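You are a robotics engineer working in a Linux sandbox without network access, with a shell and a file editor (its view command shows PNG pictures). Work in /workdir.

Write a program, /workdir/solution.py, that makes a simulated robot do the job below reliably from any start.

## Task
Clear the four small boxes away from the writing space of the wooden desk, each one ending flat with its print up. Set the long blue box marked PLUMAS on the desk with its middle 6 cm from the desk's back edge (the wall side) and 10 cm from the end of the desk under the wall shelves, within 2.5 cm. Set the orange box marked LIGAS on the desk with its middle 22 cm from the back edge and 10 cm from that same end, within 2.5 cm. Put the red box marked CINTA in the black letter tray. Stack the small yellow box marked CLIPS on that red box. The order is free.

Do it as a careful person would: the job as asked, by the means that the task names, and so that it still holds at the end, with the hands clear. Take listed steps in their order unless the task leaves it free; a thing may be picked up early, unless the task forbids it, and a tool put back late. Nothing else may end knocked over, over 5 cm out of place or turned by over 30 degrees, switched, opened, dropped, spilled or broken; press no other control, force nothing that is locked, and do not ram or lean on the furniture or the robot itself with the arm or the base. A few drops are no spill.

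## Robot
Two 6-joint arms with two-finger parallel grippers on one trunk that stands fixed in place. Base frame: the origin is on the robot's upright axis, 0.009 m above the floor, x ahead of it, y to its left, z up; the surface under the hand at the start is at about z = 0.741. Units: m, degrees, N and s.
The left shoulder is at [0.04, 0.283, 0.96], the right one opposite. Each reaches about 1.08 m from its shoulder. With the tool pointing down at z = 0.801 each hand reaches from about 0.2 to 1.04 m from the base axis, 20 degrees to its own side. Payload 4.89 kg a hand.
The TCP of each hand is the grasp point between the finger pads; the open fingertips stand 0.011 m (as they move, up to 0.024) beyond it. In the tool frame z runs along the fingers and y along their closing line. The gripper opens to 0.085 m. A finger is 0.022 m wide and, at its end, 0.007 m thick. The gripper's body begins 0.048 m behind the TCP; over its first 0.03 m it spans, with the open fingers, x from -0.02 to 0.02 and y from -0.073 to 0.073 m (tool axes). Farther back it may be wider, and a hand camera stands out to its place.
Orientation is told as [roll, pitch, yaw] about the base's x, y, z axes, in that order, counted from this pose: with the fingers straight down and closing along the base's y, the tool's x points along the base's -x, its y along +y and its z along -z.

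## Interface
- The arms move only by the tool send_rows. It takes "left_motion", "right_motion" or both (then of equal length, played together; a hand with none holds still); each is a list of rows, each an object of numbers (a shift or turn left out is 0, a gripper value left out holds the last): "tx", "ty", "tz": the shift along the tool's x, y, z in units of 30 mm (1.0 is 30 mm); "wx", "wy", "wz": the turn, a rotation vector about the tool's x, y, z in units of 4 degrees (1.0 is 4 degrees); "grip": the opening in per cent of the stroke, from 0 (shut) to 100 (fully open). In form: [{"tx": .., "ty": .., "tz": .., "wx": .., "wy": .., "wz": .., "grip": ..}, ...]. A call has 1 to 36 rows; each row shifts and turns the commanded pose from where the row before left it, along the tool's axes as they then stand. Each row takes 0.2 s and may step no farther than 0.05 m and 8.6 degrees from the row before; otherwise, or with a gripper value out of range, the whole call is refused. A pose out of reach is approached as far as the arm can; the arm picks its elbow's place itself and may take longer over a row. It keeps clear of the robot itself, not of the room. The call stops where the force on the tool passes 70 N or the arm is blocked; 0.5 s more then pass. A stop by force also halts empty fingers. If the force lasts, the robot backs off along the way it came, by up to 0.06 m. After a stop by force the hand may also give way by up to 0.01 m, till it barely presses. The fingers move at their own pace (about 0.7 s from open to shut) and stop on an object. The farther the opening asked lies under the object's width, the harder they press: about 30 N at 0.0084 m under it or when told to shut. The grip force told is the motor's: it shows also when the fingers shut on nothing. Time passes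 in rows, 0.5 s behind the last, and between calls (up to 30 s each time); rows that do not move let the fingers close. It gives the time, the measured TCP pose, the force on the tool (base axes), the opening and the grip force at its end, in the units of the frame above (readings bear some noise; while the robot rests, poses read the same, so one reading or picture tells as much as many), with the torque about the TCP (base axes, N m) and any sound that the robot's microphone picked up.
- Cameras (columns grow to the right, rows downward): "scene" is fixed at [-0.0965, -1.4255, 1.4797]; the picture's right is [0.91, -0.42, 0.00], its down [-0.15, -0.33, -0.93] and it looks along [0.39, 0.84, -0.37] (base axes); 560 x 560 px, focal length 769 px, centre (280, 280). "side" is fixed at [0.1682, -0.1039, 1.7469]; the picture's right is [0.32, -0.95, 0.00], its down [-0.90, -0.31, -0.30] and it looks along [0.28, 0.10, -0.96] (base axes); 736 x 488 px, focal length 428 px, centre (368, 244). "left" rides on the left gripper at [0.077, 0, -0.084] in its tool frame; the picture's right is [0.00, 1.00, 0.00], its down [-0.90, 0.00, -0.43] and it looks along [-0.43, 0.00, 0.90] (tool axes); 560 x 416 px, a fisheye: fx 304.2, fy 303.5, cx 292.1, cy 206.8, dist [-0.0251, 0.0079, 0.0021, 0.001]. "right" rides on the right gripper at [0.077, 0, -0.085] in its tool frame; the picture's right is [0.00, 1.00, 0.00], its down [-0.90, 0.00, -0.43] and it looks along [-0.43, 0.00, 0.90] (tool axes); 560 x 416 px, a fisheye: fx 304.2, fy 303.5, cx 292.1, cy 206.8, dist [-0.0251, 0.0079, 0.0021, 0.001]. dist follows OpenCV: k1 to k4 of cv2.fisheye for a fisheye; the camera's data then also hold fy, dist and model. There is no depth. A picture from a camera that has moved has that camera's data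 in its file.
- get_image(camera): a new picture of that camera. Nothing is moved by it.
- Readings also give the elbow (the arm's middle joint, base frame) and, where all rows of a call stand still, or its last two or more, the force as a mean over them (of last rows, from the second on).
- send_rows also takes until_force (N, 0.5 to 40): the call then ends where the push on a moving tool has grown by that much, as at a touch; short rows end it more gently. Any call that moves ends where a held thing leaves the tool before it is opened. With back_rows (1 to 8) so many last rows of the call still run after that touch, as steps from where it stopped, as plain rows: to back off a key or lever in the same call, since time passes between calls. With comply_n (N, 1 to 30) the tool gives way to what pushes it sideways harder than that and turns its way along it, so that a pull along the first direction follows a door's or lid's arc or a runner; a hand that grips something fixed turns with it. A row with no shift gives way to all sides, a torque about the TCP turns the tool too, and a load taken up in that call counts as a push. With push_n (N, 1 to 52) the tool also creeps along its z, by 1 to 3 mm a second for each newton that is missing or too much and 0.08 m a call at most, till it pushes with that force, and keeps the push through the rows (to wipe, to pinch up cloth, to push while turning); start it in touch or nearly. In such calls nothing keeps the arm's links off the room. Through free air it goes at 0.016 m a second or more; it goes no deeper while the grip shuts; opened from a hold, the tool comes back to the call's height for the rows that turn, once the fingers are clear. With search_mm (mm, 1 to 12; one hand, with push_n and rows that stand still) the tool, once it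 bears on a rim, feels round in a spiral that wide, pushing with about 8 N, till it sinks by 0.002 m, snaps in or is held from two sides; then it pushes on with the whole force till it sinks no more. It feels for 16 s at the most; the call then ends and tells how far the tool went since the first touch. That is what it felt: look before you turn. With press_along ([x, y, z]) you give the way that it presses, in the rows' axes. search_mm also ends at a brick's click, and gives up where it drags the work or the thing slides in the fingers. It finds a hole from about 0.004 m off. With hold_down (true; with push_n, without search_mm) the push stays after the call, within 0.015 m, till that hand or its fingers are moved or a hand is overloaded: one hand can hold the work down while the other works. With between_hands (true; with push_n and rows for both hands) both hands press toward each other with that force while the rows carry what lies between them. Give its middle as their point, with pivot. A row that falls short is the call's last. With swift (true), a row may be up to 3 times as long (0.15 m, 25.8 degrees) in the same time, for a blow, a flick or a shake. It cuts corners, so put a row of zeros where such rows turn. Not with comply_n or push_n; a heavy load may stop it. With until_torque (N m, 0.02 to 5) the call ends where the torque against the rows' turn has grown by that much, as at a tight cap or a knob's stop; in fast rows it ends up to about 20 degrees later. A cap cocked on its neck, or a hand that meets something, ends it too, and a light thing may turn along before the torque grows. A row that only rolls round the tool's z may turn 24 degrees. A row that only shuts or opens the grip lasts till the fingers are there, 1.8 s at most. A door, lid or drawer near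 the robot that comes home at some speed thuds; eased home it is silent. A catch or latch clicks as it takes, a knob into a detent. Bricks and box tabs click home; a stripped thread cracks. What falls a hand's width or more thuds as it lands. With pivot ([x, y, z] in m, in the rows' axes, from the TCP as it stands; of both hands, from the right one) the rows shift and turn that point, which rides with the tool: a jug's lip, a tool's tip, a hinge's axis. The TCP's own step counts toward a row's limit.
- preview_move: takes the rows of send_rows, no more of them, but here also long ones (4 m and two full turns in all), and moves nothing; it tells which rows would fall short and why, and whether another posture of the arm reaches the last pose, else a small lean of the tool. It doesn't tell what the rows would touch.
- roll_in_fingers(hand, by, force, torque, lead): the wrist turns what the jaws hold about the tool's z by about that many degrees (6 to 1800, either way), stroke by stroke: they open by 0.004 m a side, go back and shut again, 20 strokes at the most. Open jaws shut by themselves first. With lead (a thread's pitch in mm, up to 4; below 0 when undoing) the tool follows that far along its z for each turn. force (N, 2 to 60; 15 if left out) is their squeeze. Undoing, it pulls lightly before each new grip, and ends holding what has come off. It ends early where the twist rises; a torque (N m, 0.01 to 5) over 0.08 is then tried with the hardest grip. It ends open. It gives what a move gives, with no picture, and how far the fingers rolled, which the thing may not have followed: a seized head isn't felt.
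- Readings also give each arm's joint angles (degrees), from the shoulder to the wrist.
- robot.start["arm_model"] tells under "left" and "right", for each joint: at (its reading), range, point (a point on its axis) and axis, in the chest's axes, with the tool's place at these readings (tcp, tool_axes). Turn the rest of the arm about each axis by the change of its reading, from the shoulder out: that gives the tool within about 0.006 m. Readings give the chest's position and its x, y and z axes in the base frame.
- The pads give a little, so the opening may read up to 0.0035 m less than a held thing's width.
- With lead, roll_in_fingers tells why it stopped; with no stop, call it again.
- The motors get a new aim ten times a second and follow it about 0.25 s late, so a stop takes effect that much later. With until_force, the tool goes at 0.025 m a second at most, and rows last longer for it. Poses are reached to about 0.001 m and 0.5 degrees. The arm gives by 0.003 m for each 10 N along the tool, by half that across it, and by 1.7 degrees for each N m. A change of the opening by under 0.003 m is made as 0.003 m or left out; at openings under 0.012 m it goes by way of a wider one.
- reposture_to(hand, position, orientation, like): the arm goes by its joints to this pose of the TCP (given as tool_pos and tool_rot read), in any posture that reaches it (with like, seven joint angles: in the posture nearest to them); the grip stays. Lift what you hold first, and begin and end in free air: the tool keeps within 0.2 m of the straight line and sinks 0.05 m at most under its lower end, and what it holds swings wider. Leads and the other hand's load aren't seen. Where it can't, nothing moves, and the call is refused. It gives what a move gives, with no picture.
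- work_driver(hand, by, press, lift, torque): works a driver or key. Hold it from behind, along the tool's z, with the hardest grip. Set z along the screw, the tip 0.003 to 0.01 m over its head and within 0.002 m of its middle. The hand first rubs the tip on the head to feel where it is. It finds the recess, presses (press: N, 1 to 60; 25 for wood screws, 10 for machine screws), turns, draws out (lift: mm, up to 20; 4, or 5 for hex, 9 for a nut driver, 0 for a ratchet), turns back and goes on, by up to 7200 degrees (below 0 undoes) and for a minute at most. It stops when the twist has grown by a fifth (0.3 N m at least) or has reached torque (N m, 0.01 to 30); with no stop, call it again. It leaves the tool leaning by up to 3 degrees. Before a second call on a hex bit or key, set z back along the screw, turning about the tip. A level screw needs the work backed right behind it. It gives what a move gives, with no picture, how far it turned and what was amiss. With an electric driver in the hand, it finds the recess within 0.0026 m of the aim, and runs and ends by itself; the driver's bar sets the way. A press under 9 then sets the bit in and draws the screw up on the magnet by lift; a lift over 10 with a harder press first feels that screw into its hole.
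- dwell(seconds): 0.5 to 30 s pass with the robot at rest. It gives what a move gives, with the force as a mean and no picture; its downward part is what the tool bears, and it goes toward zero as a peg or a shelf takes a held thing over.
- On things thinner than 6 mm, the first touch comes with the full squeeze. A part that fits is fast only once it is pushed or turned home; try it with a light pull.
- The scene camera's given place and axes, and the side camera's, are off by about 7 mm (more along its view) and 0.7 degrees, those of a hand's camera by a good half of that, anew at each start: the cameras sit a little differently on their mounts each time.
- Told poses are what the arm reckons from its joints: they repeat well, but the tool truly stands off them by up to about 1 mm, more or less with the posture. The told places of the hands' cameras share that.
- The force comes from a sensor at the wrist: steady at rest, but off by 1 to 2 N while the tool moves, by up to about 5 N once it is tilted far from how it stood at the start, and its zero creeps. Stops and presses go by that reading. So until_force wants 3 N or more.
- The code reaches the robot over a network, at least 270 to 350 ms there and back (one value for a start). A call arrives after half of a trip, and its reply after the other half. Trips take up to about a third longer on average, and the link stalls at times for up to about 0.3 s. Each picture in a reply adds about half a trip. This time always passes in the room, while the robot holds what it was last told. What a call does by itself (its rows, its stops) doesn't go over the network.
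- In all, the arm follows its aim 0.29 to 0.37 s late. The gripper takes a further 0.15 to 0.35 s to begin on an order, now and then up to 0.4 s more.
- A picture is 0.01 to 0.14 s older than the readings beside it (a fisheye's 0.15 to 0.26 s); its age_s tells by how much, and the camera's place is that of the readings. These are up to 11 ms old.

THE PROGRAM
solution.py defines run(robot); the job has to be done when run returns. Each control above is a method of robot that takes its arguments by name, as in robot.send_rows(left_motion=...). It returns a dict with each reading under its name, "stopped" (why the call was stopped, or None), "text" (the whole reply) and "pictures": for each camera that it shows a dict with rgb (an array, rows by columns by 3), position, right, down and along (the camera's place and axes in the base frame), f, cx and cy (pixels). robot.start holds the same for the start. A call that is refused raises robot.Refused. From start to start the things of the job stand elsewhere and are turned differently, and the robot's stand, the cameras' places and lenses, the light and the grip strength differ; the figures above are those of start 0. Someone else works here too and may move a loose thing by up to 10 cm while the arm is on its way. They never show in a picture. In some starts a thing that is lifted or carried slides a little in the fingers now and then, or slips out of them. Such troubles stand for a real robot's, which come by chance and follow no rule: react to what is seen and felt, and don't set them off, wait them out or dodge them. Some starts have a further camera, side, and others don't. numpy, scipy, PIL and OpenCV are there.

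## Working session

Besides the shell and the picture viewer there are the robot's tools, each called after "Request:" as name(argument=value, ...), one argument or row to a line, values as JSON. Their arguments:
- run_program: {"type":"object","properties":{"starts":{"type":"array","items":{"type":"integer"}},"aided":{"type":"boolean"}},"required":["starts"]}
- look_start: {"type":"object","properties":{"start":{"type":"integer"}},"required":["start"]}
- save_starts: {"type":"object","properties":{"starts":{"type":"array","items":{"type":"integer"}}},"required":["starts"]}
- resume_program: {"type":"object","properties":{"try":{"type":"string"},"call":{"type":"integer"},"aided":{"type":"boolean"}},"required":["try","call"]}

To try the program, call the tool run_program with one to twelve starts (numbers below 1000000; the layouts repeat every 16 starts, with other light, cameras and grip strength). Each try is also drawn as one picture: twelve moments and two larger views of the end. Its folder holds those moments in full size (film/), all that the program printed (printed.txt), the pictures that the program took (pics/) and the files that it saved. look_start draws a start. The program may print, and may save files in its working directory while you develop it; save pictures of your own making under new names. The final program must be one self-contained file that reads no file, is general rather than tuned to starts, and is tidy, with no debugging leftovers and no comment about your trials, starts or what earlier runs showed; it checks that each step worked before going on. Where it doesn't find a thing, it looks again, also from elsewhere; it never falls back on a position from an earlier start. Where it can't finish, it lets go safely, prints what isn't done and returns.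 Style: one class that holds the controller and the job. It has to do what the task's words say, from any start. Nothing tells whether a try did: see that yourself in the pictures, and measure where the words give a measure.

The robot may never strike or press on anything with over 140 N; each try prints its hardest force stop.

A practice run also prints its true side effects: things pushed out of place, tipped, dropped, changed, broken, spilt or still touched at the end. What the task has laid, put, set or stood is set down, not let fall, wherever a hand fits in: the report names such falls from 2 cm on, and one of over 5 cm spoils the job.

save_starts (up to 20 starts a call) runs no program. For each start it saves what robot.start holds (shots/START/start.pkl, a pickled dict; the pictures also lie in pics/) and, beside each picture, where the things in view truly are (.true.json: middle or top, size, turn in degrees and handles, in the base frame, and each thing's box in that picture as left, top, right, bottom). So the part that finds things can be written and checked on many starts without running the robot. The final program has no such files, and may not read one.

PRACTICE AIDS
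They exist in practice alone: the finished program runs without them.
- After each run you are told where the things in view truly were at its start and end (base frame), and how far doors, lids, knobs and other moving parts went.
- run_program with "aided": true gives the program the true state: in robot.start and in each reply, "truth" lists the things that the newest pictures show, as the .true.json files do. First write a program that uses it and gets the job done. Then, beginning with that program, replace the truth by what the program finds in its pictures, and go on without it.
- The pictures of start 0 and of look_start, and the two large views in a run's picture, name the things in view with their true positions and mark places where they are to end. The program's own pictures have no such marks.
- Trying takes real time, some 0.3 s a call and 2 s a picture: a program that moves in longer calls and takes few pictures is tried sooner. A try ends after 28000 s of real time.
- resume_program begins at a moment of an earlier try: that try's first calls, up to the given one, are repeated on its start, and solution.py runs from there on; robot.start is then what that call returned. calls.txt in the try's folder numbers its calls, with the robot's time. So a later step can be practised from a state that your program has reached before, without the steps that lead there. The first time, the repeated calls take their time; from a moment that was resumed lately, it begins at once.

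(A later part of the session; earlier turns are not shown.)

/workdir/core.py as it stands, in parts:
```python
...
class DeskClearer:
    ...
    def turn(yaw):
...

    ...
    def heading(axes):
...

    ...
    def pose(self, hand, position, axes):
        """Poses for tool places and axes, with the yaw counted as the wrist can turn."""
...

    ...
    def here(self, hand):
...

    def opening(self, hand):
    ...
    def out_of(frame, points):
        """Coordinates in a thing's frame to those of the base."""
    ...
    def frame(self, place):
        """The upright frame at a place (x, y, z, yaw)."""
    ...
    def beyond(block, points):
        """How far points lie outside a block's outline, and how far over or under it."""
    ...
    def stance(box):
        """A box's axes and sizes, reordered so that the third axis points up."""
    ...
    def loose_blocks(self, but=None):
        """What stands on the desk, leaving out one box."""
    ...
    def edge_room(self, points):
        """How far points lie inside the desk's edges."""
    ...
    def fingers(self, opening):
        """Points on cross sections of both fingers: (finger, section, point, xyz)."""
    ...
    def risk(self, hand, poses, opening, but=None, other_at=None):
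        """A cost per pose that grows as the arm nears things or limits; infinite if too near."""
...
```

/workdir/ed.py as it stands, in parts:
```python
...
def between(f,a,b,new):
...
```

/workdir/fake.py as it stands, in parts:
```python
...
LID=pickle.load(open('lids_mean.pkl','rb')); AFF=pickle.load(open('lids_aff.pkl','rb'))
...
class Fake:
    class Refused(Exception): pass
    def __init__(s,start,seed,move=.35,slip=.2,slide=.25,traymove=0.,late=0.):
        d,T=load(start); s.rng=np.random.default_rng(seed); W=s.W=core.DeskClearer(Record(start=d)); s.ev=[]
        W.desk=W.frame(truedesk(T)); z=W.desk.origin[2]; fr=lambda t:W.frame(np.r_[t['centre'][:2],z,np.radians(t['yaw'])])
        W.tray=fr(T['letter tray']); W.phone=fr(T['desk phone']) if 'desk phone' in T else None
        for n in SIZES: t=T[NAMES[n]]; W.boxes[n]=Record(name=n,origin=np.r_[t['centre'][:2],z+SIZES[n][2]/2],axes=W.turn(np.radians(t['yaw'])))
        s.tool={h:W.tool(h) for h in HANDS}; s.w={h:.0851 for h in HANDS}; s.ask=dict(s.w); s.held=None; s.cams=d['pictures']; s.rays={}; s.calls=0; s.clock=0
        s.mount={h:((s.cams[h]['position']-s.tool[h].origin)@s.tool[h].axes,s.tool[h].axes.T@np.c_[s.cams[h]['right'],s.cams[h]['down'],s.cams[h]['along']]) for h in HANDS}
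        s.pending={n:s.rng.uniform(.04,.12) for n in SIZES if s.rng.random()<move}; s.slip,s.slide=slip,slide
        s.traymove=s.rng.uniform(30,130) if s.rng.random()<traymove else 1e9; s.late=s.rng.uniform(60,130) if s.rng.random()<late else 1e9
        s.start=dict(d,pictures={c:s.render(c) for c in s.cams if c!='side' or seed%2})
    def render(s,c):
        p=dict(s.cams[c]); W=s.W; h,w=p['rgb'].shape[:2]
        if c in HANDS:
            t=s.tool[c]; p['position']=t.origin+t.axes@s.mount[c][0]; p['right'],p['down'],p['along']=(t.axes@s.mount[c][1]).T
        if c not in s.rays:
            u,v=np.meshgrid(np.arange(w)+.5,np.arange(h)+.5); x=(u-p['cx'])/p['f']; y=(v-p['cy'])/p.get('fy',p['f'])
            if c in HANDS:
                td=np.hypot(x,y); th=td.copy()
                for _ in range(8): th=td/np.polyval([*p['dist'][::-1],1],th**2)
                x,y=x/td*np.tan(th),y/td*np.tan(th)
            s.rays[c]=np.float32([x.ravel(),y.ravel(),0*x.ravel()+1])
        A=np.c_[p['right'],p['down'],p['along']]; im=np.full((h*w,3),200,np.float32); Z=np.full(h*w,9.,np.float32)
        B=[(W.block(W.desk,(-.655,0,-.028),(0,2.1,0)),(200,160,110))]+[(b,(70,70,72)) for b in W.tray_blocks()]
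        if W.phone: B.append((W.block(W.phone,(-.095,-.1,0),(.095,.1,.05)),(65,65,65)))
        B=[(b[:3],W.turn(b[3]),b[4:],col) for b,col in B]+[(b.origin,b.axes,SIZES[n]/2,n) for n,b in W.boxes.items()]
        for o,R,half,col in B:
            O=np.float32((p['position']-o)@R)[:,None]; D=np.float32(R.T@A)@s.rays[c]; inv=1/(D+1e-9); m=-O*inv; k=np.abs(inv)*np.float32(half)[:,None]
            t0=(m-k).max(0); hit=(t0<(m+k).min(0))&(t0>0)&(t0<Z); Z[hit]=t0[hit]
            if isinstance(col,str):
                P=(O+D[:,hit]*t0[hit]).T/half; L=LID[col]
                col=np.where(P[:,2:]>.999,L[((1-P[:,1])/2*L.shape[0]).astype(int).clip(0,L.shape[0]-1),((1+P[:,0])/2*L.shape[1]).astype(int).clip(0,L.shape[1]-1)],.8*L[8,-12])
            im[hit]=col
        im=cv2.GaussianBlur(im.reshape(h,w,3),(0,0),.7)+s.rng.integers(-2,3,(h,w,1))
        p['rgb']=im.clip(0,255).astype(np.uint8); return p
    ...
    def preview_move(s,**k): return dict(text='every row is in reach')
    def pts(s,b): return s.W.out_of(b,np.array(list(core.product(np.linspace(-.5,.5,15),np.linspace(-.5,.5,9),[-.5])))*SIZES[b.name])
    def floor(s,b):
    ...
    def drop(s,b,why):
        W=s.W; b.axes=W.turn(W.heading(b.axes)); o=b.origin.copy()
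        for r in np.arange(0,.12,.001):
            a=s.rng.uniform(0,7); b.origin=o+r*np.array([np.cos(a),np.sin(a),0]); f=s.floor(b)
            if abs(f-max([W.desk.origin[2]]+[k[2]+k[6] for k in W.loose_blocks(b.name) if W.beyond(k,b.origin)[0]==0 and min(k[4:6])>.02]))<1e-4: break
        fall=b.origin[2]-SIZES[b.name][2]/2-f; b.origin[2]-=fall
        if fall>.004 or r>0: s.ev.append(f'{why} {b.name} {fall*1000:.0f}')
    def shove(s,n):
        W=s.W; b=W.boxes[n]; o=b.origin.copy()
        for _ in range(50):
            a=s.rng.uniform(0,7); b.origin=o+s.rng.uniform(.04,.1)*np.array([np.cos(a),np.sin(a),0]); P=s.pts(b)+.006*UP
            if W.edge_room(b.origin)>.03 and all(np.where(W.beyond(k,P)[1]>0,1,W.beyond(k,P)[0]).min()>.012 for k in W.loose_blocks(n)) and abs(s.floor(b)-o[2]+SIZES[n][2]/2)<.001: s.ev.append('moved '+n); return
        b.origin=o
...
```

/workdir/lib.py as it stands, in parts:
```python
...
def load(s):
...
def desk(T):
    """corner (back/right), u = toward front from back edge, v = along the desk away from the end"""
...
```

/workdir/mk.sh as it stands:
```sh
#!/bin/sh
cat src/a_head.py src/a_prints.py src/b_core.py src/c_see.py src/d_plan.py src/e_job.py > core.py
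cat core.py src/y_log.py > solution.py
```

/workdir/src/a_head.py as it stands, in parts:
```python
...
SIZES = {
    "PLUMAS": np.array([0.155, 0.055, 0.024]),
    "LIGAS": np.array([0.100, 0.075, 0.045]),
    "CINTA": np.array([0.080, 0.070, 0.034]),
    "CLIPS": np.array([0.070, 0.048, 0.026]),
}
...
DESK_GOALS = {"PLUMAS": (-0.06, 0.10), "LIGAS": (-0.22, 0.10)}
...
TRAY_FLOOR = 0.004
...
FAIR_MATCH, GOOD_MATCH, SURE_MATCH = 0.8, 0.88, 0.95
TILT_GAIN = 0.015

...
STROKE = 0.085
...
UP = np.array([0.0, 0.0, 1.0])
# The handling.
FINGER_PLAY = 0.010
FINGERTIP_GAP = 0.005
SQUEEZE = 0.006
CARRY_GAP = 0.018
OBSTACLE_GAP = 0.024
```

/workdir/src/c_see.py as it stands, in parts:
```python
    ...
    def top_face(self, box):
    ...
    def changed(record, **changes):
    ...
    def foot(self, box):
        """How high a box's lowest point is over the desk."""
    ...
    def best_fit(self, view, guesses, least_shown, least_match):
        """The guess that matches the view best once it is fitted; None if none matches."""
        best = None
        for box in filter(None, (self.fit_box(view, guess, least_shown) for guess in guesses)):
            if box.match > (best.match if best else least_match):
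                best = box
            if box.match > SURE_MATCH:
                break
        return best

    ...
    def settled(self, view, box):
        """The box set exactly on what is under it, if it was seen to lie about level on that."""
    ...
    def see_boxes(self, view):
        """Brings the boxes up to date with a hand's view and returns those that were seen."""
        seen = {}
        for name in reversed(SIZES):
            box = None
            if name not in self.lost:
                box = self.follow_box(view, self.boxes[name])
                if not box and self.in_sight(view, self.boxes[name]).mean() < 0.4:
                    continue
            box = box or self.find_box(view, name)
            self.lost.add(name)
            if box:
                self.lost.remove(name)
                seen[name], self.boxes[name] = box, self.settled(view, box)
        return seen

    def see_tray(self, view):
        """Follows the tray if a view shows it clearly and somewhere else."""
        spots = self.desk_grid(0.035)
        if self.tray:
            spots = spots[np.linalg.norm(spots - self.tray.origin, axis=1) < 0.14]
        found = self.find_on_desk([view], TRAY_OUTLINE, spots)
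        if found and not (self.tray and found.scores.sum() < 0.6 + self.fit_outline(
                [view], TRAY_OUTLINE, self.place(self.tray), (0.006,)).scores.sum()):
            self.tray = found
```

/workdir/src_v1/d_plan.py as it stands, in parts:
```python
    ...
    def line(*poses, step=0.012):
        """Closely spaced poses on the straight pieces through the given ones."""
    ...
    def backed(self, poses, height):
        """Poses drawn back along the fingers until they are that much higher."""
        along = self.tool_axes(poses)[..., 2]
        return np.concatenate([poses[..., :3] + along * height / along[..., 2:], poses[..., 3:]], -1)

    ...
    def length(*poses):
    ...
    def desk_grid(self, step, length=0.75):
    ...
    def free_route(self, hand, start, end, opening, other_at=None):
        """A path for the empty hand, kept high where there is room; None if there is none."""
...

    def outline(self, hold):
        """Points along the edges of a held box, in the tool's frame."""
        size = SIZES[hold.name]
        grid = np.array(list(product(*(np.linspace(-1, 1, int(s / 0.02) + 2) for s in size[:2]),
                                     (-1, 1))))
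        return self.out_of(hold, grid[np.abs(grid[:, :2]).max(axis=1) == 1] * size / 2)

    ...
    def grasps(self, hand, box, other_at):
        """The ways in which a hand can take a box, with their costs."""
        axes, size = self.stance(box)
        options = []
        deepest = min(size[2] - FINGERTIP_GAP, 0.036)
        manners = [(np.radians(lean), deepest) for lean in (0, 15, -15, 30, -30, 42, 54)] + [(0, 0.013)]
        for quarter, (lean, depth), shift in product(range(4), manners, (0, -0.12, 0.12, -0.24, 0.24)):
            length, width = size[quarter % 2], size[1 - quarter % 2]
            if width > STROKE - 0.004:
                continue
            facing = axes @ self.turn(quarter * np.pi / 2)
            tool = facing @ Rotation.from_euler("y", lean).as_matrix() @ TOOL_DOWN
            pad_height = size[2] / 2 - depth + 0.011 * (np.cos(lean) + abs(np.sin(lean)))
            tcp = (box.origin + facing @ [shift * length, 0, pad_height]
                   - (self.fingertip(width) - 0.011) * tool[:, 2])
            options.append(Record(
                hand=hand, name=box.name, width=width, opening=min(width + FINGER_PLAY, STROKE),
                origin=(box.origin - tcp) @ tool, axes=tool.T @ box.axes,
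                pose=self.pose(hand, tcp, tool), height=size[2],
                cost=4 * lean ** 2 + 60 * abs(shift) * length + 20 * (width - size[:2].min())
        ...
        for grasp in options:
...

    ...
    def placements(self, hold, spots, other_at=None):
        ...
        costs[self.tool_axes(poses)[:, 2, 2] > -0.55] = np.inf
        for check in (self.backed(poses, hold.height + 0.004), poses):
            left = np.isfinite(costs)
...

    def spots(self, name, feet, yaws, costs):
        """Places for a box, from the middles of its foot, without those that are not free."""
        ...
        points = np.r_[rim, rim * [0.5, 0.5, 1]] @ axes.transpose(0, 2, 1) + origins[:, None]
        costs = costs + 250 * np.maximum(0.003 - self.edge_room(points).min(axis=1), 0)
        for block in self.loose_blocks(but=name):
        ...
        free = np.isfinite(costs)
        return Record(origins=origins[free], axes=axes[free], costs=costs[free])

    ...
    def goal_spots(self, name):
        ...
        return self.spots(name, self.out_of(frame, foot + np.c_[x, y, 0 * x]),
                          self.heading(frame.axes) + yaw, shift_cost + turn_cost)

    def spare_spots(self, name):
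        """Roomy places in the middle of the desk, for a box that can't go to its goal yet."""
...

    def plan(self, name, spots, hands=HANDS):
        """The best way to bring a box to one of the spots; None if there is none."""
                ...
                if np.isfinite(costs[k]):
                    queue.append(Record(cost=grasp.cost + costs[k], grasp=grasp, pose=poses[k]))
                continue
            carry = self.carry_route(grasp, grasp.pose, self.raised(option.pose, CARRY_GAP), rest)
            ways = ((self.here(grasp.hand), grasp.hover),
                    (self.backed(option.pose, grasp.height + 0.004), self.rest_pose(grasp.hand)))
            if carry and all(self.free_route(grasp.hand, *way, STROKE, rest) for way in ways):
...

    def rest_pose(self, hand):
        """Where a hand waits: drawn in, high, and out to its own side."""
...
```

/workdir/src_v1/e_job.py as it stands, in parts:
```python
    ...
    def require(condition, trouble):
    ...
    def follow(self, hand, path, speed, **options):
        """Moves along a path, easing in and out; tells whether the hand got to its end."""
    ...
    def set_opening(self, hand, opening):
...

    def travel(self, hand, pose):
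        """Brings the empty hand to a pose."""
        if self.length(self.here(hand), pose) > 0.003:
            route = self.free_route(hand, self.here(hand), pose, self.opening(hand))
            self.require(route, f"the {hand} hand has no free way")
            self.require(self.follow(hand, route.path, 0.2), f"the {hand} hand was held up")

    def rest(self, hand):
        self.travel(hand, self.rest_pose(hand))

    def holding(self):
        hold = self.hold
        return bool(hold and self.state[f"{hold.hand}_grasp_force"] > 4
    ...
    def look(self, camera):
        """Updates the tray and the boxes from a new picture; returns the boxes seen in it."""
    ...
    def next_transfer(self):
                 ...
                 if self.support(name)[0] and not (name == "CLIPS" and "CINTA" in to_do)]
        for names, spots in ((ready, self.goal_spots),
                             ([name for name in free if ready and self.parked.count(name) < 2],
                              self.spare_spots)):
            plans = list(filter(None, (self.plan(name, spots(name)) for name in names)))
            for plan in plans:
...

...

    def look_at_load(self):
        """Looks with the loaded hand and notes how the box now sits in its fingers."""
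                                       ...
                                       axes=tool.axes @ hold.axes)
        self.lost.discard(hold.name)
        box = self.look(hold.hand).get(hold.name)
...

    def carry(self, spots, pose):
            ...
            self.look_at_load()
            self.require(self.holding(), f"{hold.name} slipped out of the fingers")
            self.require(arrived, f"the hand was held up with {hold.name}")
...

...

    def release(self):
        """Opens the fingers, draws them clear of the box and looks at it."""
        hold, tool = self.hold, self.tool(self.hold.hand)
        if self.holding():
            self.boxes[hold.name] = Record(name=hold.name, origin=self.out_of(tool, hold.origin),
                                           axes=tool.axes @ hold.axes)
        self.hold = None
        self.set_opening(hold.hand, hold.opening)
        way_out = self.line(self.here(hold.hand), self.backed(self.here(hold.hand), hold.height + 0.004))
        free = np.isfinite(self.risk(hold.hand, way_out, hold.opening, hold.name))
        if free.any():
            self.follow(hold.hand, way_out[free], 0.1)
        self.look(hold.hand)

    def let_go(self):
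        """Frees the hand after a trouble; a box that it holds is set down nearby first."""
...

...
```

```bash
cd /workdir && python - <<'E'
from ed import *
sub('c_see.py','if box.match > (best.match if best else least_match):','if box.match > (best.match + MATCH_GAIN if best else least_match):')
sub('c_see.py','TILT_GAIN','MATCH_GAIN'); sub('a_head.py','TILT_GAIN','MATCH_GAIN')
sub('c_see.py','''                seen[name], self.boxes[name] = box, self.settled(view, box)
        return seen
''','''                seen[name], self.boxes[name] = box, self.settled(view, box)
        if "CLIPS" in seen and "CINTA" in self.lost and not self.hold:
            self.infer_stack(seen["CLIPS"])
        return seen

    def infer_stack(self, clips):
        """Takes CINTA to be hidden under CLIPS if that lies flat at just the height of its lid."""
        drop = (SIZES["CLIPS"][2] + SIZES["CINTA"][2]) / 2
        cinta = Record(name="CINTA", face=self.faces["CINTA"][0], origin=clips.origin - drop * UP,
                       axes=self.turn(self.heading(clips.axes)))
        if clips.axes[2, 2] > 0.99 and abs(self.foot(cinta) - TRAY_FLOOR) < 0.006:
            self.boxes["CINTA"] = cinta
            self.lost.remove("CINTA")
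''')
# planner
sub('d_plan.py','''        return np.concatenate([poses[..., :3] + along * height / along[..., 2:], poses[..., 3:]], -1)''','''        shift = along * (height / along[..., 2])[..., None]
        return np.concatenate([poses[..., :3] + shift, poses[..., 3:]], axis=-1)''')
sub('d_plan.py','''        manners = [(np.radians(lean), deepest) for lean in (0, 15, -15, 30, -30, 42, 54)] + [(0, 0.013)]
''','''        manners = [(np.radians(lean), deepest) for lean in (0, 15, -15, 30, -30, 42)]
        manners += [(np.radians(54), min(deepest, 0.026)), (0, 0.013)]
''')
sub('d_plan.py','''hand=hand, name=box.name, width=width, opening=min(width + FINGER_PLAY, STROKE),
''','''hand=hand, name=box.name, face=box.face,
                width=width, opening=min(width + FINGER_PLAY, STROKE),
''')
sub('d_plan.py','self.backed(poses, hold.height + 0.004), poses','self.backed(poses, spots.heights + EXIT_GAP), poses')
between('d_plan.py','    def spots(self, name','        costs = costs + 250','''    def spots(self, name, feet, axes, costs):
        """Places for a box, from the middles of its foot, without those that are not free."""
        heights = np.abs(axes[:, 2]) @ SIZES[name]
        origins = feet + np.outer(heights / 2, UP)
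        rim = self.outline(Record(name=name, origin=np.zeros(3), axes=np.eye(3)))
        points = np.r_[rim, rim / 2] @ axes.transpose(0, 2, 1) * [1, 1, 0] + feet[:, None] + 0.006 * UP
''')
sub('d_plan.py','axes=axes[free], costs=costs[free])','axes=axes[free], heights=heights[free], costs=costs[free])')
sub('d_plan.py','self.heading(frame.axes) + yaw, shift_cost','self.turn(self.heading(frame.axes) + yaw), shift_cost')
between('d_plan.py','    def spare_spots','    def plan(self','''    def righting(self, name, axes):
        """The box's axes about which it has to be tipped, in turn, to bring its print up."""
        up = np.argmax(np.abs(axes[2]))
        if up == 2:
            return [] if axes[2, 2] > 0 else [1, 1]
        if up == 0:
            return [1]
        return [0] if SIZES[name][0] < WIDEST_GRASP else [2, 1]

    def spare_spots(self, name):
        """Roomy places on the desk, for a box that has to be righted or taken afresh."""
        feet = self.desk_grid(0.05, 0.55)
        goals = self.out_of(self.desk, [(*goal, 0) for goal in DESK_GOALS.values()])
        room = np.min([self.edge_room(feet), *np.linalg.norm(feet - goals[:, None], axis=2) - 0.06,
                       *(self.beyond(block, feet)[0] for block in self.loose_blocks(but=name))], axis=0)
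        costs = 100 * np.maximum(0.13 - room, 0) + 5 * np.hypot(feet[:, 0] - 0.5, feet[:, 1])
        options = []
        for axes in self.desk.axes @ Rotation.create_group("O").as_matrix():
            tips = self.righting(name, axes)
            if len(tips) <= len(self.righting(name, self.boxes[name].axes)):
                awkward = sum(10 * abs(axes[1, axis]) for axis in tips[:1])
                options += [(feet[k], axes, costs[k] + 40 * len(tips) + awkward)
                            for k in np.argsort(costs)[:40]]
        return self.spots(name, *map(np.array, zip(*options)))

''')
sub('d_plan.py','if width > STROKE - 0.004:','if width > WIDEST_GRASP:')
sub('a_head.py','FINGER_PLAY = 0.010\n','WIDEST_GRASP = 0.081\nFINGER_PLAY = 0.010\n')
sub('a_head.py','OBSTACLE_GAP = 0.024\n','OBSTACLE_GAP = 0.024\nEXIT_GAP = 0.004\n')
sub('d_plan.py','''                    queue.append(Record(cost=grasp.cost + costs[k], grasp=grasp, pose=poses[k]))''','''                    queue.append(Record(cost=grasp.cost + costs[k], grasp=grasp, pose=poses[k],
                                        exit=self.backed(poses[k], spots.heights[k] + EXIT_GAP)))''')
sub('d_plan.py','''grasp.hover),
                    (self.backed(option.pose, grasp.height + 0.004), self.rest_pose(grasp.hand)))''','''grasp.hover), (option.exit, self.rest_pose(grasp.hand)))''')
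sub('d_plan.py','''    def outline(self, hold):''','''    def way_out(self, hand):
        """A path from a cramped place up into free air, pieced together from short random moves."""
        start, rest, random = self.here(hand), self.rest_pose(hand), np.random.default_rng(0)
        paths = [start[None]]
        for _ in range(600):
            aim = random.normal(rest, (0.5, 0.5, 0.3, 0.2, 0.5, 1.0))
            aim[2] = max(aim[2], start[2])
            path = min(paths, key=lambda path: self.length(path[-1], aim))
            piece = self.line(path[-1], aim)[1:4]
            if np.isfinite(self.risk(hand, piece, self.opening(hand))).all():
                paths.append(np.r_[path, piece])
                if piece[-1, 2] > self.desk.origin[2] + 0.2:
                    return paths[-1]
        return paths[0]

    def outline(self, hold):''')
# job
between('e_job.py','    def travel(self','    def rest(self','''    def travel(self, hand, pose):
        """Brings the empty hand to a pose."""
        if self.length(self.here(hand), pose) < 0.003:
            return
        route = self.free_route(hand, self.here(hand), pose, self.opening(hand))
        if not route:
            self.follow(hand, self.way_out(hand), 0.05, until_force=8)
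            route = self.free_route(hand, self.here(hand), pose, self.opening(hand))
        self.require(route, f"the {hand} hand has no free way")
        self.require(self.follow(hand, route.path, 0.2), f"the {hand} hand was held up")

''')
between('e_job.py','        for names, spots in ((ready','            plans = list','''        spare = [name for name in free
                 if self.parked.count(name) < (6 if self.righting(name, self.boxes[name].axes) else 2)]
        for names, spots in ((ready, self.goal_spots),
                             ([name for name in spare if name in ready], self.spare_spots),
                             ([name for name in spare if ready and name not in ready], self.spare_spots)):
''')
between('e_job.py','    def look_at_load','        self.lost.discard(hold.name)','''    def load(self):
        """The held box, where the hand's pose says that it is."""
        hold, tool = self.hold, self.tool(self.hold.hand)
        return Record(name=hold.name, face=hold.face, origin=self.out_of(tool, hold.origin),
                      axes=tool.axes @ hold.axes)

    def look_at_load(self):
        """Looks with the loaded hand and notes how the box now sits in its fingers."""
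        hold, tool = self.hold, self.tool(self.hold.hand)
        self.boxes[hold.name] = self.load()
''')
between('e_job.py','    def release(self):','    def let_go','''    def release(self):
        """Opens the fingers, draws them clear of the box and looks at it."""
        hold, hand, box = self.hold, self.hold.hand, self.load()
        if self.holding():
            self.boxes[hold.name] = self.changed(box, face=self.top_face(box))
        self.hold = None
        self.set_opening(hand, hold.opening)
        start = self.here(hand)
        path = self.line(start, self.backed(start, self.stance(box)[1][2] + EXIT_GAP))
        free = np.isfinite(self.risk(hand, path, hold.opening, hold.name))
        if free.any():
            self.require(self.follow(hand, path[free], 0.1), f"the fingers caught on {hold.name}")
        self.look(hand)

''')
E
./mk.sh; python - <<'E'
s=open('/workdir/fake.py').read()
def sub(a,b):
    global s
    assert s.count(a)==1,a; s=s.replace(a,b)
i=s.index("                P=(O+D[:,hit]"); j=s.index("            im[hit]=col")
s=s[:i]+'''                P=(O+D[:,hit]*t0[hit]).T/half; L=LID[col]; S=SIZES[col]; ax=np.abs(P).argmax(1); bot=(ax==2)&(P[:,2]<0)
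                x=np.choose(ax,[P[:,1]*np.sign(P[:,0]),-P[:,0]*np.sign(P[:,1]),P[:,0]])/2; y=np.where(ax==2,P[:,1],P[:,2])/2
                k=np.array([S[1]**2/S[2]/S[0],S[1]/S[2],1])[ax]; x=np.where(np.abs(y)<.23,x*k,np.minimum((x+.44)*k-.44,np.maximum(x,.18))).clip(-.48,.48); x[bot]=.4; y[bot]=.4
                col=L[((.5-y)*L.shape[0]).astype(int).clip(0,L.shape[0]-1),((.5+x)*L.shape[1]).astype(int)]*(.8+.2*np.abs(R[2]))[ax,None]
'''+s[j:]
sub("[-.5])))*SIZES[b.name])","[-.5,0,.5])))*SIZES[b.name])")
sub("W=s.W; b.axes=W.turn(W.heading(b.axes)); o=b.origin.copy()","W=s.W; A,_=W.stance(b); b.axes=W.turn(W.heading(A))@A.T@b.axes; o=b.origin.copy(); low=s.pts(b)[:,2].min()\n        if why=='slip' and b.name[0]=='C' and s.rng.random()<s.tumble: b.axes=W.turn(s.rng.normal(0,.2))@b.axes@Ro.create_group('O')[s.rng.integers(24)].as_matrix(); why+=str(np.round(b.axes[2]).astype(int)).replace(' ','')")
sub("fall=b.origin[2]-SIZES[b.name][2]/2-f; b.origin[2]-=fall","fall=low-f; b.origin[2]-=s.pts(b)[:,2].min()-f")
sub("abs(s.floor(b)-o[2]+SIZES[n][2]/2)<.001","abs(s.floor(b)-s.pts(b)[:,2].min())<.001")
sub("late=0.):\n","late=0.,tumble=0.):\n        s.tumble=tumble\n")
open('/workdir/fake.py','w').write(s)
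E
(python fake.py "range(0,5)" "slip=.45,tumble=1,move=.1" > o1.txt 2>&1 &  python fake.py "range(5,10)" "slip=.45,tumble=1,move=.1" > o2.txt 2>&1; wait); cat o1.txt o2.txt | sed 's/ out of the fingers//g' | cut -c1-500
```

```text
/workdir/core.py:758: RuntimeWarning: divide by zero encountered in divide
  shift = along * (height / along[..., 2])[..., None]
/workdir/core.py:758: RuntimeWarning: invalid value encountered in multiply
  shift = along * (height / along[..., 2])[..., None]
/workdir/core.py:905: UserWarning: Gimbal lock detected. Setting third angle to zero since it is not possible to uniquely determine all angles.
  poses = self.placing(hold, spots.origins, spots.axes)
0 0 ok 98 50s moved CINTA, slip[-100] CLIPS 18, HIT47{'finger-3'}, HIT87{'finger-3'} | CINTA has moved. CLIPS slipped.  
1 1 ok 87 41s slide CLIPS, slip LIGAS 18, slide LIGAS | LIGAS slipped.  
2 2 ok 132 56s slip[00-1] CINTA 64, slip LIGAS 18, slide CINTA, moved CLIPS, slip[0-10] CLIPS 34 | CINTA slipped. LIGAS slipped. CLIPS has moved. CLIPS slipped.  
3 3 ok 91 48s moved PLUMAS, moved CLIPS | PLUMAS is no longer there. CLIPS is no longer there.  
4 4 ok 119 44s slide CINTA, moved CLIPS, slip[010] CLIPS 89, slide CLIPS | CLIPS has moved. CLIPS slipped.  
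5 5 ok 73 28s  |  
/workdir/core.py:758: RuntimeWarning: divide by zero encountered in divide
  shift = along * (height / along[..., 2])[..., None]
/workdir/core.py:758: RuntimeWarning: invalid value encountered in multiply
  shift = along * (height / along[..., 2])[..., None]
/workdir/core.py:905: UserWarning: Gimbal lock detected. Setting third angle to zero since it is not possible to uniquely determine all angles.
  poses = self.placing(hold, spots.origins, spots.axes)
6 6 ok 128 54s slip PLUMAS 18, slip[100] CLIPS 36, slip LIGAS 94, slip LIGAS 94, slide CLIPS | PLUMAS slipped. CLIPS slipped. LIGAS slipped. LIGAS slipped.  
7 7 ok 105 39s slip PLUMAS 18, slip LIGAS 17 | PLUMAS slipped. LIGAS slipped.  
8 8 ok 86 34s slide LIGAS, slip LIGAS 12 | LIGAS slipped.  
9 9 ok 90 38s slip[-100] CLIPS 18, HIT40{'finger-3'} | CLIPS slipped.  
```

```bash
cd /workdir && wc -l src/*.py && cat mk.sh && cat src/a_head.py && cut -c1-160 src/a_prints.py | head -40
```

```text
   94 src/a_head.py
   76 src/a_prints.py
  214 src/b_core.py
  354 src/c_see.py
  292 src/d_plan.py
  321 src/e_job.py
   15 src/x_aided.py
   13 src/y_drop.py
   24 src/y_log.py
   15 src/y_sides.py
 1418 total
#!/bin/sh
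cat src/a_head.py src/a_prints.py src/b_core.py src/c_see.py src/d_plan.py src/e_job.py > core.py
cat core.py src/y_log.py > solution.py
"""Clears the four small boxes away from the writing space of the desk.

The boxes are recognised by the print on their lids, the desk and the tray by
their outlines. Each transfer is planned against a model of the arms and the
furniture, the box is carried low and set down by touch, and every step is
checked with the hand's camera and repeated if it did not work.

Units are metres and radians. A pose is (x, y, z, roll, pitch, yaw) of a tool.
A block is an upright cuboid: (x, y, z, yaw) of its middle and its half sizes.
The desk's frame has its origin at the top's back corner under the shelves,
with x toward the wall and y along the back edge.
"""
from itertools import product
from types import SimpleNamespace as Record

import cv2
import numpy as np
from scipy import ndimage
from scipy.optimize import least_squares
from scipy.spatial.transform import Rotation

# The job.
SIZES = {
    "PLUMAS": np.array([0.155, 0.055, 0.024]),
    "LIGAS": np.array([0.100, 0.075, 0.045]),
    "CINTA": np.array([0.080, 0.070, 0.034]),
    "CLIPS": np.array([0.070, 0.048, 0.026]),
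}
HUES = {"PLUMAS": 3.73, "LIGAS": 0.69, "CINTA": 0.13, "CLIPS": 0.94}
DESK_GOALS = {"PLUMAS": (-0.06, 0.10), "LIGAS": (-0.22, 0.10)}
GOAL_TOLERANCE = 0.018
MAX_ROUNDS = 24

# The furniture, as lowest and highest corners in the desk's frame.
DESK_HEIGHT = 0.75
DESK_DEPTH = 0.655
DESK_THICKNESS = 0.028
FURNITURE = {
    "desk": ((-DESK_DEPTH, 0.0, -0.7), (0.0, 2.1, 0.0)),
    "shelves": ((-0.262, -1.4, 0.398), (0.09, 0.275, 1.4)),
    "bracket": ((-0.2, 0.2, 0.372), (0.09, 0.228, 0.4)),
    "wall": ((0.07, -2.0, -0.7), (0.5, 2.5, 1.4)),
    "monitor": ((-0.45, 1.0, 0.0), (0.0, 2.1, 0.5)),
}
TRAY_SIZE = np.array([0.255, 0.345, 0.065])
TRAY_FLOOR = 0.004
TRAY_WALL = 0.010
TRAY_LIP = 0.009
TRAY_MOUTH = 0.19
PHONE_SIZE = np.array([0.22, 0.22, 0.11])

# Outlines: upper edges in anticlockwise order, and the contrast on the way out across them.
DESK_OUTLINE = Record(
    shows_in="warmth", contrast=-0.25, bottom=-DESK_THICKNESS,
    edges=(((-DESK_DEPTH, 0.7, 0), (-DESK_DEPTH, 0.04, 0)),
           ((0.04 - DESK_DEPTH, 0, 0), (-0.04, 0, 0)),
           ((0, 0.04, 0), (0, 0.7, 0))))
TRAY_OUTLINE = Record(
    shows_in="light", contrast=0.5, bottom=0.0,
    edges=(((-0.09, -0.1715, 0.008), (0.09, -0.1715, 0.008)),
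           ((0.1265, -0.15, 0.065), (0.1265, 0.15, 0.065)),
           ((0.105, 0.1715, 0.065), (-0.105, 0.1715, 0.065)),
           ((-0.1265, 0.15, 0.065), (-0.1265, -0.15, 0.065))))
PHONE_OUTLINE = Record(
    shows_in="light", contrast=0.5, bottom=0.0,
    edges=(((-0.08, -0.1, 0.03), (0.08, -0.1, 0.03)),
           ((0.095, -0.08, 0.03), (0.095, 0.08, 0.03)),
           ((0.08, 0.1, 0.03), (-0.08, 0.1, 0.03)),
           ((-0.095, 0.08, 0.03), (-0.095, -0.08, 0.03))))

# Where on the desk the hands look first, and where else if something is missing.
SURVEY = ((-0.5, 0.12), (-0.08, 0.12), (-0.25, 0.5), (-0.5, 0.45))
SEARCH = ((-0.3, 0.05), (-0.15, 0.35), (-0.62, 0.28), (-0.4, 0.7), (-0.35, 0.28))
FAIR_MATCH, GOOD_MATCH, SURE_MATCH = 0.8, 0.88, 0.95
MATCH_GAIN = 0.015

# The robot. The sign of a hand is the way along y toward the other arm.
HANDS = {"right": 1.0, "left": -1.0}
TRUNK = np.array([[0.0, 0.0, 0.76, 0.0, 0.165, 0.56, 0.04],
                  [-0.06, 0.0, 1.3, 0.0, 0.035, 0.035, 0.5]])
UPPER_ARM, FOREARM, WRIST_OFFSET, WRIST_LINK, HAND_LENGTH = 0.425, 0.392, 0.134, 0.1, 0.242
STROKE = 0.085
CAMERA_PLACE = np.array([0.082, 0.0, -0.096])
TOOL_DOWN = np.diag([-1.0, 1.0, -1.0])
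UP = np.array([0.0, 0.0, 1.0])

# The handling.
WIDEST_GRASP = 0.081
FINGER_PLAY = 0.010
FINGERTIP_GAP = 0.005
SQUEEZE = 0.006
CARRY_GAP = 0.018
OBSTACLE_GAP = 0.024
EXIT_GAP = 0.004

# The lids as patterns of ink, with the shades from lightest to darkest.
SHADES = " .:-=+*#%@"
PRINTS = {
    "PLUMAS": (
        "@@@@@#*%%*##%@@@@@@@@@@#+@@@%*@@@@@@@@@@@@@@@@@@@@@@@@@@@@@@@@@@@@@@@@@@@@@@@@",
        "@@@@@*:==:*=*++++**++**=-**++=**+@@@@@@@@@@@@@@@@@@@@@@@@@@@@@@@@@@@@@@@@@@@@@",
        "@@@@%++===+==+#=++=+==--+-=-=+=+=@@@@@@@@@@@@@@@@@@@@@@@@@@@@@@@@@@@@@@@@@@@@@",
        "@@@@@@@@%%@@@@@@@@@@@%###%%##@@%#%%#%%##%@%##%@%##%@@%#%@@@@@@@@@@@@@@@@@@@@@@",
        "@@@@@@@@@@@@@@@@@@@@%- . :+ .%@+ -= -:  -#.  *#   =%: . +@@@@@@@@@@@@@@@@@@@@@",
        "@@@@@@@@@@@@@@@@@@@@%- =: = .%@+ -= -:  .+   *+ : :#..=+#@@@@@@@@@@@@@@@@@@@@@",
        "@@@@@@@@@@@@@@@@@@@@%-   :+ .%@+ -= -: : :.: *= =..%#- .#@@@@@@@@@@@@@@@@@@@@@",
        "@@@@@@@@@@@@@@@@@@@@%- +%@# .%@+ -= -: =  :- +: :..+:-= :@@@@@@@@@@@@@@@@@@@@@",
        "@@@@@@@@@@@@@@@@@@@@%- *@@#  :-*. ..+: *: =- +..+: +: . +@@@@@@@@@@@@@@@@@@@@@",
        "%%%%%%%%%%%%@@@@@@@@%%#%@@%####%%##%%%#%%#%%#%#%@%#%%%#%@@@@@@@@@@@@@@@@@@@@@@",
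        ".....:..::......................   ...........................................",
        "     :- :-. --=--==--=:=+:==.                             -%+-=%*#@*=+*#=     ",
        "     :-:-:  =--::-::-::--:--.                             :*=-=#*#%*==+*-     ",
        "            .                                                                 ",
    ),
    "LIGAS": (
        "                                  ............... ",
        "   .:    :.        .: .:                       .  ",
        "   -=-==:*-:-::-=--=====                          ",
        "  .=:-:-:=-.--=.=--=-==:                          ",
        "                                                  ",
        "        :**:  .+*- :+**+:  -****: .=***=.         ",
        "        =@@-  .%@+:%@##@@: *@@@@= *@@*@@*         ",
        "        =@@-  .%@+-@@-:*#-.#@#%@* *@%=-=-         ",
        "        =@@-  .%@+-@@-+**-.%@+*@#..+@@%-.         ",
        "        =@@-  .%@+=@@-+@@=:@@-+@%.::-*@@+         ",
        "        =@@-  .%@+-@@-:@@==@@%%@@:#@#.#@%.        ",
        "        =@@%##-%@=.#@%%%@=+@%-=@@==@@%@@+         ",
        "        .-----.--: .-=-.-:-=- .--: :===:          ",
        "::::::::::::::::::::::::::::::::::::::::::::::::::",
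        "@@@*+%@%*%@@@@@@@@@@@@#+*@@#++*%@@@#-----------=%@",
        "@@%:.:#*.%*===*@@@@@@#+:-@%.=*.*@@@=  - ..  ::  %@",
        "@@%:=+:=.#.=@*.#@@@@@@@--@#:-=:*@@@=  =.:: .--  %%",
        "@@%-+%*.:#=:=-=%=+@@@#=::+*:-=:*@@@=        .   %%",
        "@@@%@@@%%@@%%%@@%@@@@@%%%%@%%%%@@@@*..  ...    :%%",
```

```bash
cd /workdir && cat src/b_core.py
```

```text
class DeskClearer:
    """Sees the desk, moves the arms and does the job."""

    def __init__(self, robot):
        self.robot = robot
        self.state = robot.start
        self.mounts = {camera: Record(error=np.zeros(3), quality=0.0)
                       for camera in robot.start["pictures"]}
        self.desk = self.tray = self.phone = None
        self.faces = {name: self.box_faces(name) for name in SIZES}
        self.boxes = {}
        self.lost = set(SIZES)
        self.set_down = set()
        self.parked = []
        self.failed_poses = []
        self.hold = None

    # ---------------------------------------------------------------- geometry

    @staticmethod
    def turn(yaw):
        return Rotation.from_euler("z", yaw).as_matrix()

    @staticmethod
    def heading(axes):
        return np.arctan2(axes[1, 0], axes[0, 0])

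    @staticmethod
    def wrap(angle, period=2 * np.pi):
        return (angle + period / 2) % period - period / 2

    @staticmethod
    def tool_axes(poses):
        return Rotation.from_euler("xyz", poses[..., 3:]).as_matrix() @ TOOL_DOWN

    def shoulder(self, hand):
        start = self.robot.start
        return np.add(start["chest position"], start["arm_model"][hand]["point"][0])

    def pose(self, hand, position, axes):
        """Poses for tool places and axes, with the yaw counted as the wrist can turn."""
        angles = Rotation.from_matrix(axes @ TOOL_DOWN).as_euler("xyz")
        reach = position - HAND_LENGTH * axes[..., 2] - self.shoulder(hand)
        azimuth = self.azimuth(hand, reach)
        angles[..., 2] = azimuth + self.wrap(angles[..., 2] - azimuth)
        return np.concatenate([position, angles], axis=-1)

    @staticmethod
    def azimuth(hand, reach):
        """The way an arm points when its wrist stands at `reach` from the shoulder."""
        radius = np.maximum(np.hypot(reach[..., 0], reach[..., 1]), WRIST_OFFSET)
        return (np.arctan2(reach[..., 1], reach[..., 0])
                - HANDS[hand] * np.arcsin(WRIST_OFFSET / radius))

    def here(self, hand):
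        told = np.r_[self.state[f"{hand}_tool_pos"], np.radians(self.state[f"{hand}_tool_rot"])]
        return self.pose(hand, told[:3], self.tool_axes(told))

    def opening(self, hand):
        return self.state[f"{hand}_gripper_width"]

    @staticmethod
    def into(frame, points):
        """Base coordinates to those of a thing's frame."""
        return (np.asarray(points) - frame.origin) @ frame.axes

    @staticmethod
    def out_of(frame, points):
        """Coordinates in a thing's frame to those of the base."""
        return np.asarray(points) @ frame.axes.T + frame.origin

    def frame(self, place):
        """The upright frame at a place (x, y, z, yaw)."""
        return Record(origin=place[:3], axes=self.turn(place[3]))

    def place(self, frame):
        return np.r_[frame.origin, self.heading(frame.axes)]

    def tool(self, hand):
        pose = self.here(hand)
        return Record(origin=pose[:3], axes=self.tool_axes(pose))

    def with_tool(self, poses, points):
        """Where points of the tool's frame are at each pose."""
        return points @ self.tool_axes(poses).transpose(0, 2, 1) + poses[:, None, :3]

    def block(self, frame, low, high):
        middle = self.out_of(frame, np.add(low, high) / 2)
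        return np.r_[middle, self.heading(frame.axes), np.subtract(high, low) / 2]

    @staticmethod
    def beyond(block, points):
        """How far points lie outside a block's outline, and how far over or under it."""
        x, y, z = (points[..., k] - block[k] for k in range(3))
        cos, sin = np.cos(block[3]), np.sin(block[3])
        along = np.maximum(np.abs(cos * x + sin * y) - block[4], 0)
        across = np.maximum(np.abs(cos * y - sin * x) - block[5], 0)
        return np.sqrt(along ** 2 + across ** 2), np.maximum(np.abs(z) - block[6], 0)

    @staticmethod
    def stance(box):
        """A box's axes and sizes, reordered so that the third axis points up."""
        order = np.roll([0, 1, 2], 2 - np.argmax(np.abs(box.axes[2])))
        axes = box.axes[:, order]
        return axes * [1, *[np.sign(axes[2, 2])] * 2], SIZES[box.name][order]

    def box_block(self, box):
        axes, size = self.stance(box)
        yaw = self.heading(axes)
        return np.r_[box.origin, yaw, np.abs(self.turn(-yaw) @ axes) @ size / 2]

    def tray_blocks(self):
        """The tray's floor, its three walls, and the lip and posts of its open side."""
        (x, y), top, mouth = TRAY_SIZE[:2] / 2, TRAY_SIZE[2], TRAY_MOUTH / 2
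        return [self.block(self.tray, low, high) for low, high in (
            ((-x, -y, 0), (x, y, TRAY_FLOOR)), ((-x, y - TRAY_WALL, 0), (x, y, top)),
            ((-x, -y, 0), (TRAY_WALL - x, y, top)), ((x - TRAY_WALL, -y, 0), (x, y, top)),
            ((-x, -y, 0), (x, TRAY_WALL - y, TRAY_LIP)),
            ((-x, -y, 0), (-mouth, TRAY_WALL - y, top)), ((mouth, -y, 0), (x, TRAY_WALL - y, top)))]

    def loose_blocks(self, but=None):
        """What stands on the desk, leaving out one box."""
        blocks = [self.box_block(box) for name, box in self.boxes.items() if name != but]
        if self.phone:
            blocks.append(self.block(self.phone, PHONE_SIZE * [-0.5, -0.5, 0], PHONE_SIZE * [0.5, 0.5, 1]))
        return blocks + (self.tray_blocks() if self.tray else [])

    def edge_room(self, points):
        """How far points lie inside the desk's edges."""
        x, y, _ = np.moveaxis(self.into(self.desk, points), -1, 0)
        return np.minimum(np.minimum(-x, x + DESK_DEPTH), y)

    # --------------------------------------------------------- the robot's shape

    @staticmethod
    def fingertip(opening):
        """How far the fingertips stand beyond the TCP at an opening."""
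        return 0.024 - 0.013 * np.clip(opening / STROKE, 0, 1) ** 2.5

    def fingers(self, opening):
        """Points on cross sections of both fingers: (finger, section, point, xyz)."""
        tip, pad = self.fingertip(opening), opening / 2
        sections = ((tip, 0.011, pad, pad + 0.007), (tip - 0.008, 0.011, pad, pad + 0.012),
                    (tip - 0.020, 0.011, pad, pad + 0.013), (tip - 0.031, 0.011, pad, pad + 0.014),
                    (tip - 0.037, 0.015, pad, pad + 0.031), (-0.05, 0.02, 0.55 * pad, pad + 0.031),
                    (-0.072, 0.02, 0.0, 0.068))
        return np.array([[[(x, side * y, z) for x in (-half, 0, half)
                           for y in np.linspace(inner, outer, 5)]
                          for z, half, inner, outer in sections] for side in (-1, 1)])

    def arm(self, hand, poses):
        """Balls that cover the arm at each pose, and the room left to its joints' limits."""
        base, tool = self.shoulder(hand), self.tool_axes(poses)
        along = tool[:, :, 2]
        wrist = poses[:, :3] - HAND_LENGTH * along
        azimuth = self.azimuth(hand, wrist - base)
        ahead = np.stack([np.cos(azimuth), np.sin(azimuth), 0 * azimuth], axis=1)
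        inward = HANDS[hand] * np.cross(UP, ahead)
        link = HANDS[hand] * np.cross(along, inward)
        link /= np.linalg.norm(link, axis=1, keepdims=True)
        knuckle = wrist - WRIST_LINK * link
        cuff = knuckle - 0.127 * inward
        out, up = np.sum((cuff - base) * ahead, axis=1), cuff[:, 2] - base[2]
        span = np.hypot(out, up)
        spread = (UPPER_ARM ** 2 + span ** 2 - FOREARM ** 2) / (2 * UPPER_ARM * span)
        slope = (np.arctan2(up, out) + np.arccos(np.clip(spread, -1, 1)))[:, None]
        elbow = base + UPPER_ARM * (np.cos(slope) * ahead + np.sin(slope) * UP) + 0.007 * inward
        camera = poses[:, :3] + tool @ CAMERA_PLACE
        limbs = ((base + 0 * inward, base + 0.07 * inward, 2, 0.07),
                 (base + 0.138 * inward, elbow + 0.131 * inward, 8, 0.058),
                 (elbow + 0.065 * inward, elbow, 2, 0.06),
                 (0.9 * elbow + 0.1 * cuff, cuff, 12, 0.044),
                 (cuff - 0.02 * inward, knuckle, 5, 0.043),
                 (knuckle - 0.015 * link, wrist, 4, 0.043),
                 (wrist - 0.02 * along, wrist + 0.15 * along, 5, 0.044),
                 (camera, camera, 1, 0.03))
        twist = np.arccos(np.clip(-np.sum(tool[:, :, 0] * link, axis=1), -1, 1))
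        room = np.min([UPPER_ARM + FOREARM - span, span - 0.125, 0.1 * (np.radians(172) - twist),
                       np.linalg.norm((wrist - base)[:, :2], axis=1) - 0.17], axis=0)
        return Record(
            balls=np.concatenate([np.linspace(a, b, n, axis=1) for a, b, n, _ in limbs], axis=1),
            radii=np.concatenate([[radius] * n for _, _, n, radius in limbs]),
            room=room, upper=slice(0, 10), hand=slice(-10, None))

    def risk(self, hand, poses, opening, but=None, other_at=None):
        """A cost per pose that grows as the arm nears things or limits; infinite if too near."""
        arm = self.arm(hand, poses)
        costs = np.full(len(poses), np.inf)
        within = arm.room > 0.008
        if not within.any():
            return costs
        balls = arm.balls[within]
        fingers = self.with_tool(poses[within], self.fingers(opening).reshape(-1, 3))
        gaps = [arm.room[within] / 0.008]
        furniture = [self.block(self.desk, *corners) for corners in FURNITURE.values()]
        for block in [*furniture, *TRUNK, *self.loose_blocks(but)]:
            gaps.append((np.hypot(*self.beyond(block, balls)) - arm.radii).min(axis=1) / 0.012)
            gaps.append(np.hypot(*self.beyond(block, fingers)).min(axis=1) / 0.002)
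        other_hand = self.other(hand)
        other = self.arm(other_hand, (self.here(other_hand) if other_at is None else other_at)[None])
        for mine, centres, radii in ((arm.hand, balls[:, arm.upper], arm.radii[arm.upper] + 0.025),
                                     (slice(None, None, 2), other.balls, other.radii + 0.03)):
            apart = np.linalg.norm(balls[:, mine, None] - centres[:, None], axis=3)
            gaps.append((apart - arm.radii[mine, None] - radii).min(axis=(1, 2)) / 0.012)
        gaps = np.array(gaps)
        costs[within] = np.where(gaps.min(axis=0) < 1, np.inf,
                                 (np.maximum(3 - gaps, 0) ** 2).sum(axis=0))
        return costs

    @staticmethod
    def other(hand):
        return "left" if hand == "right" else "right"
```

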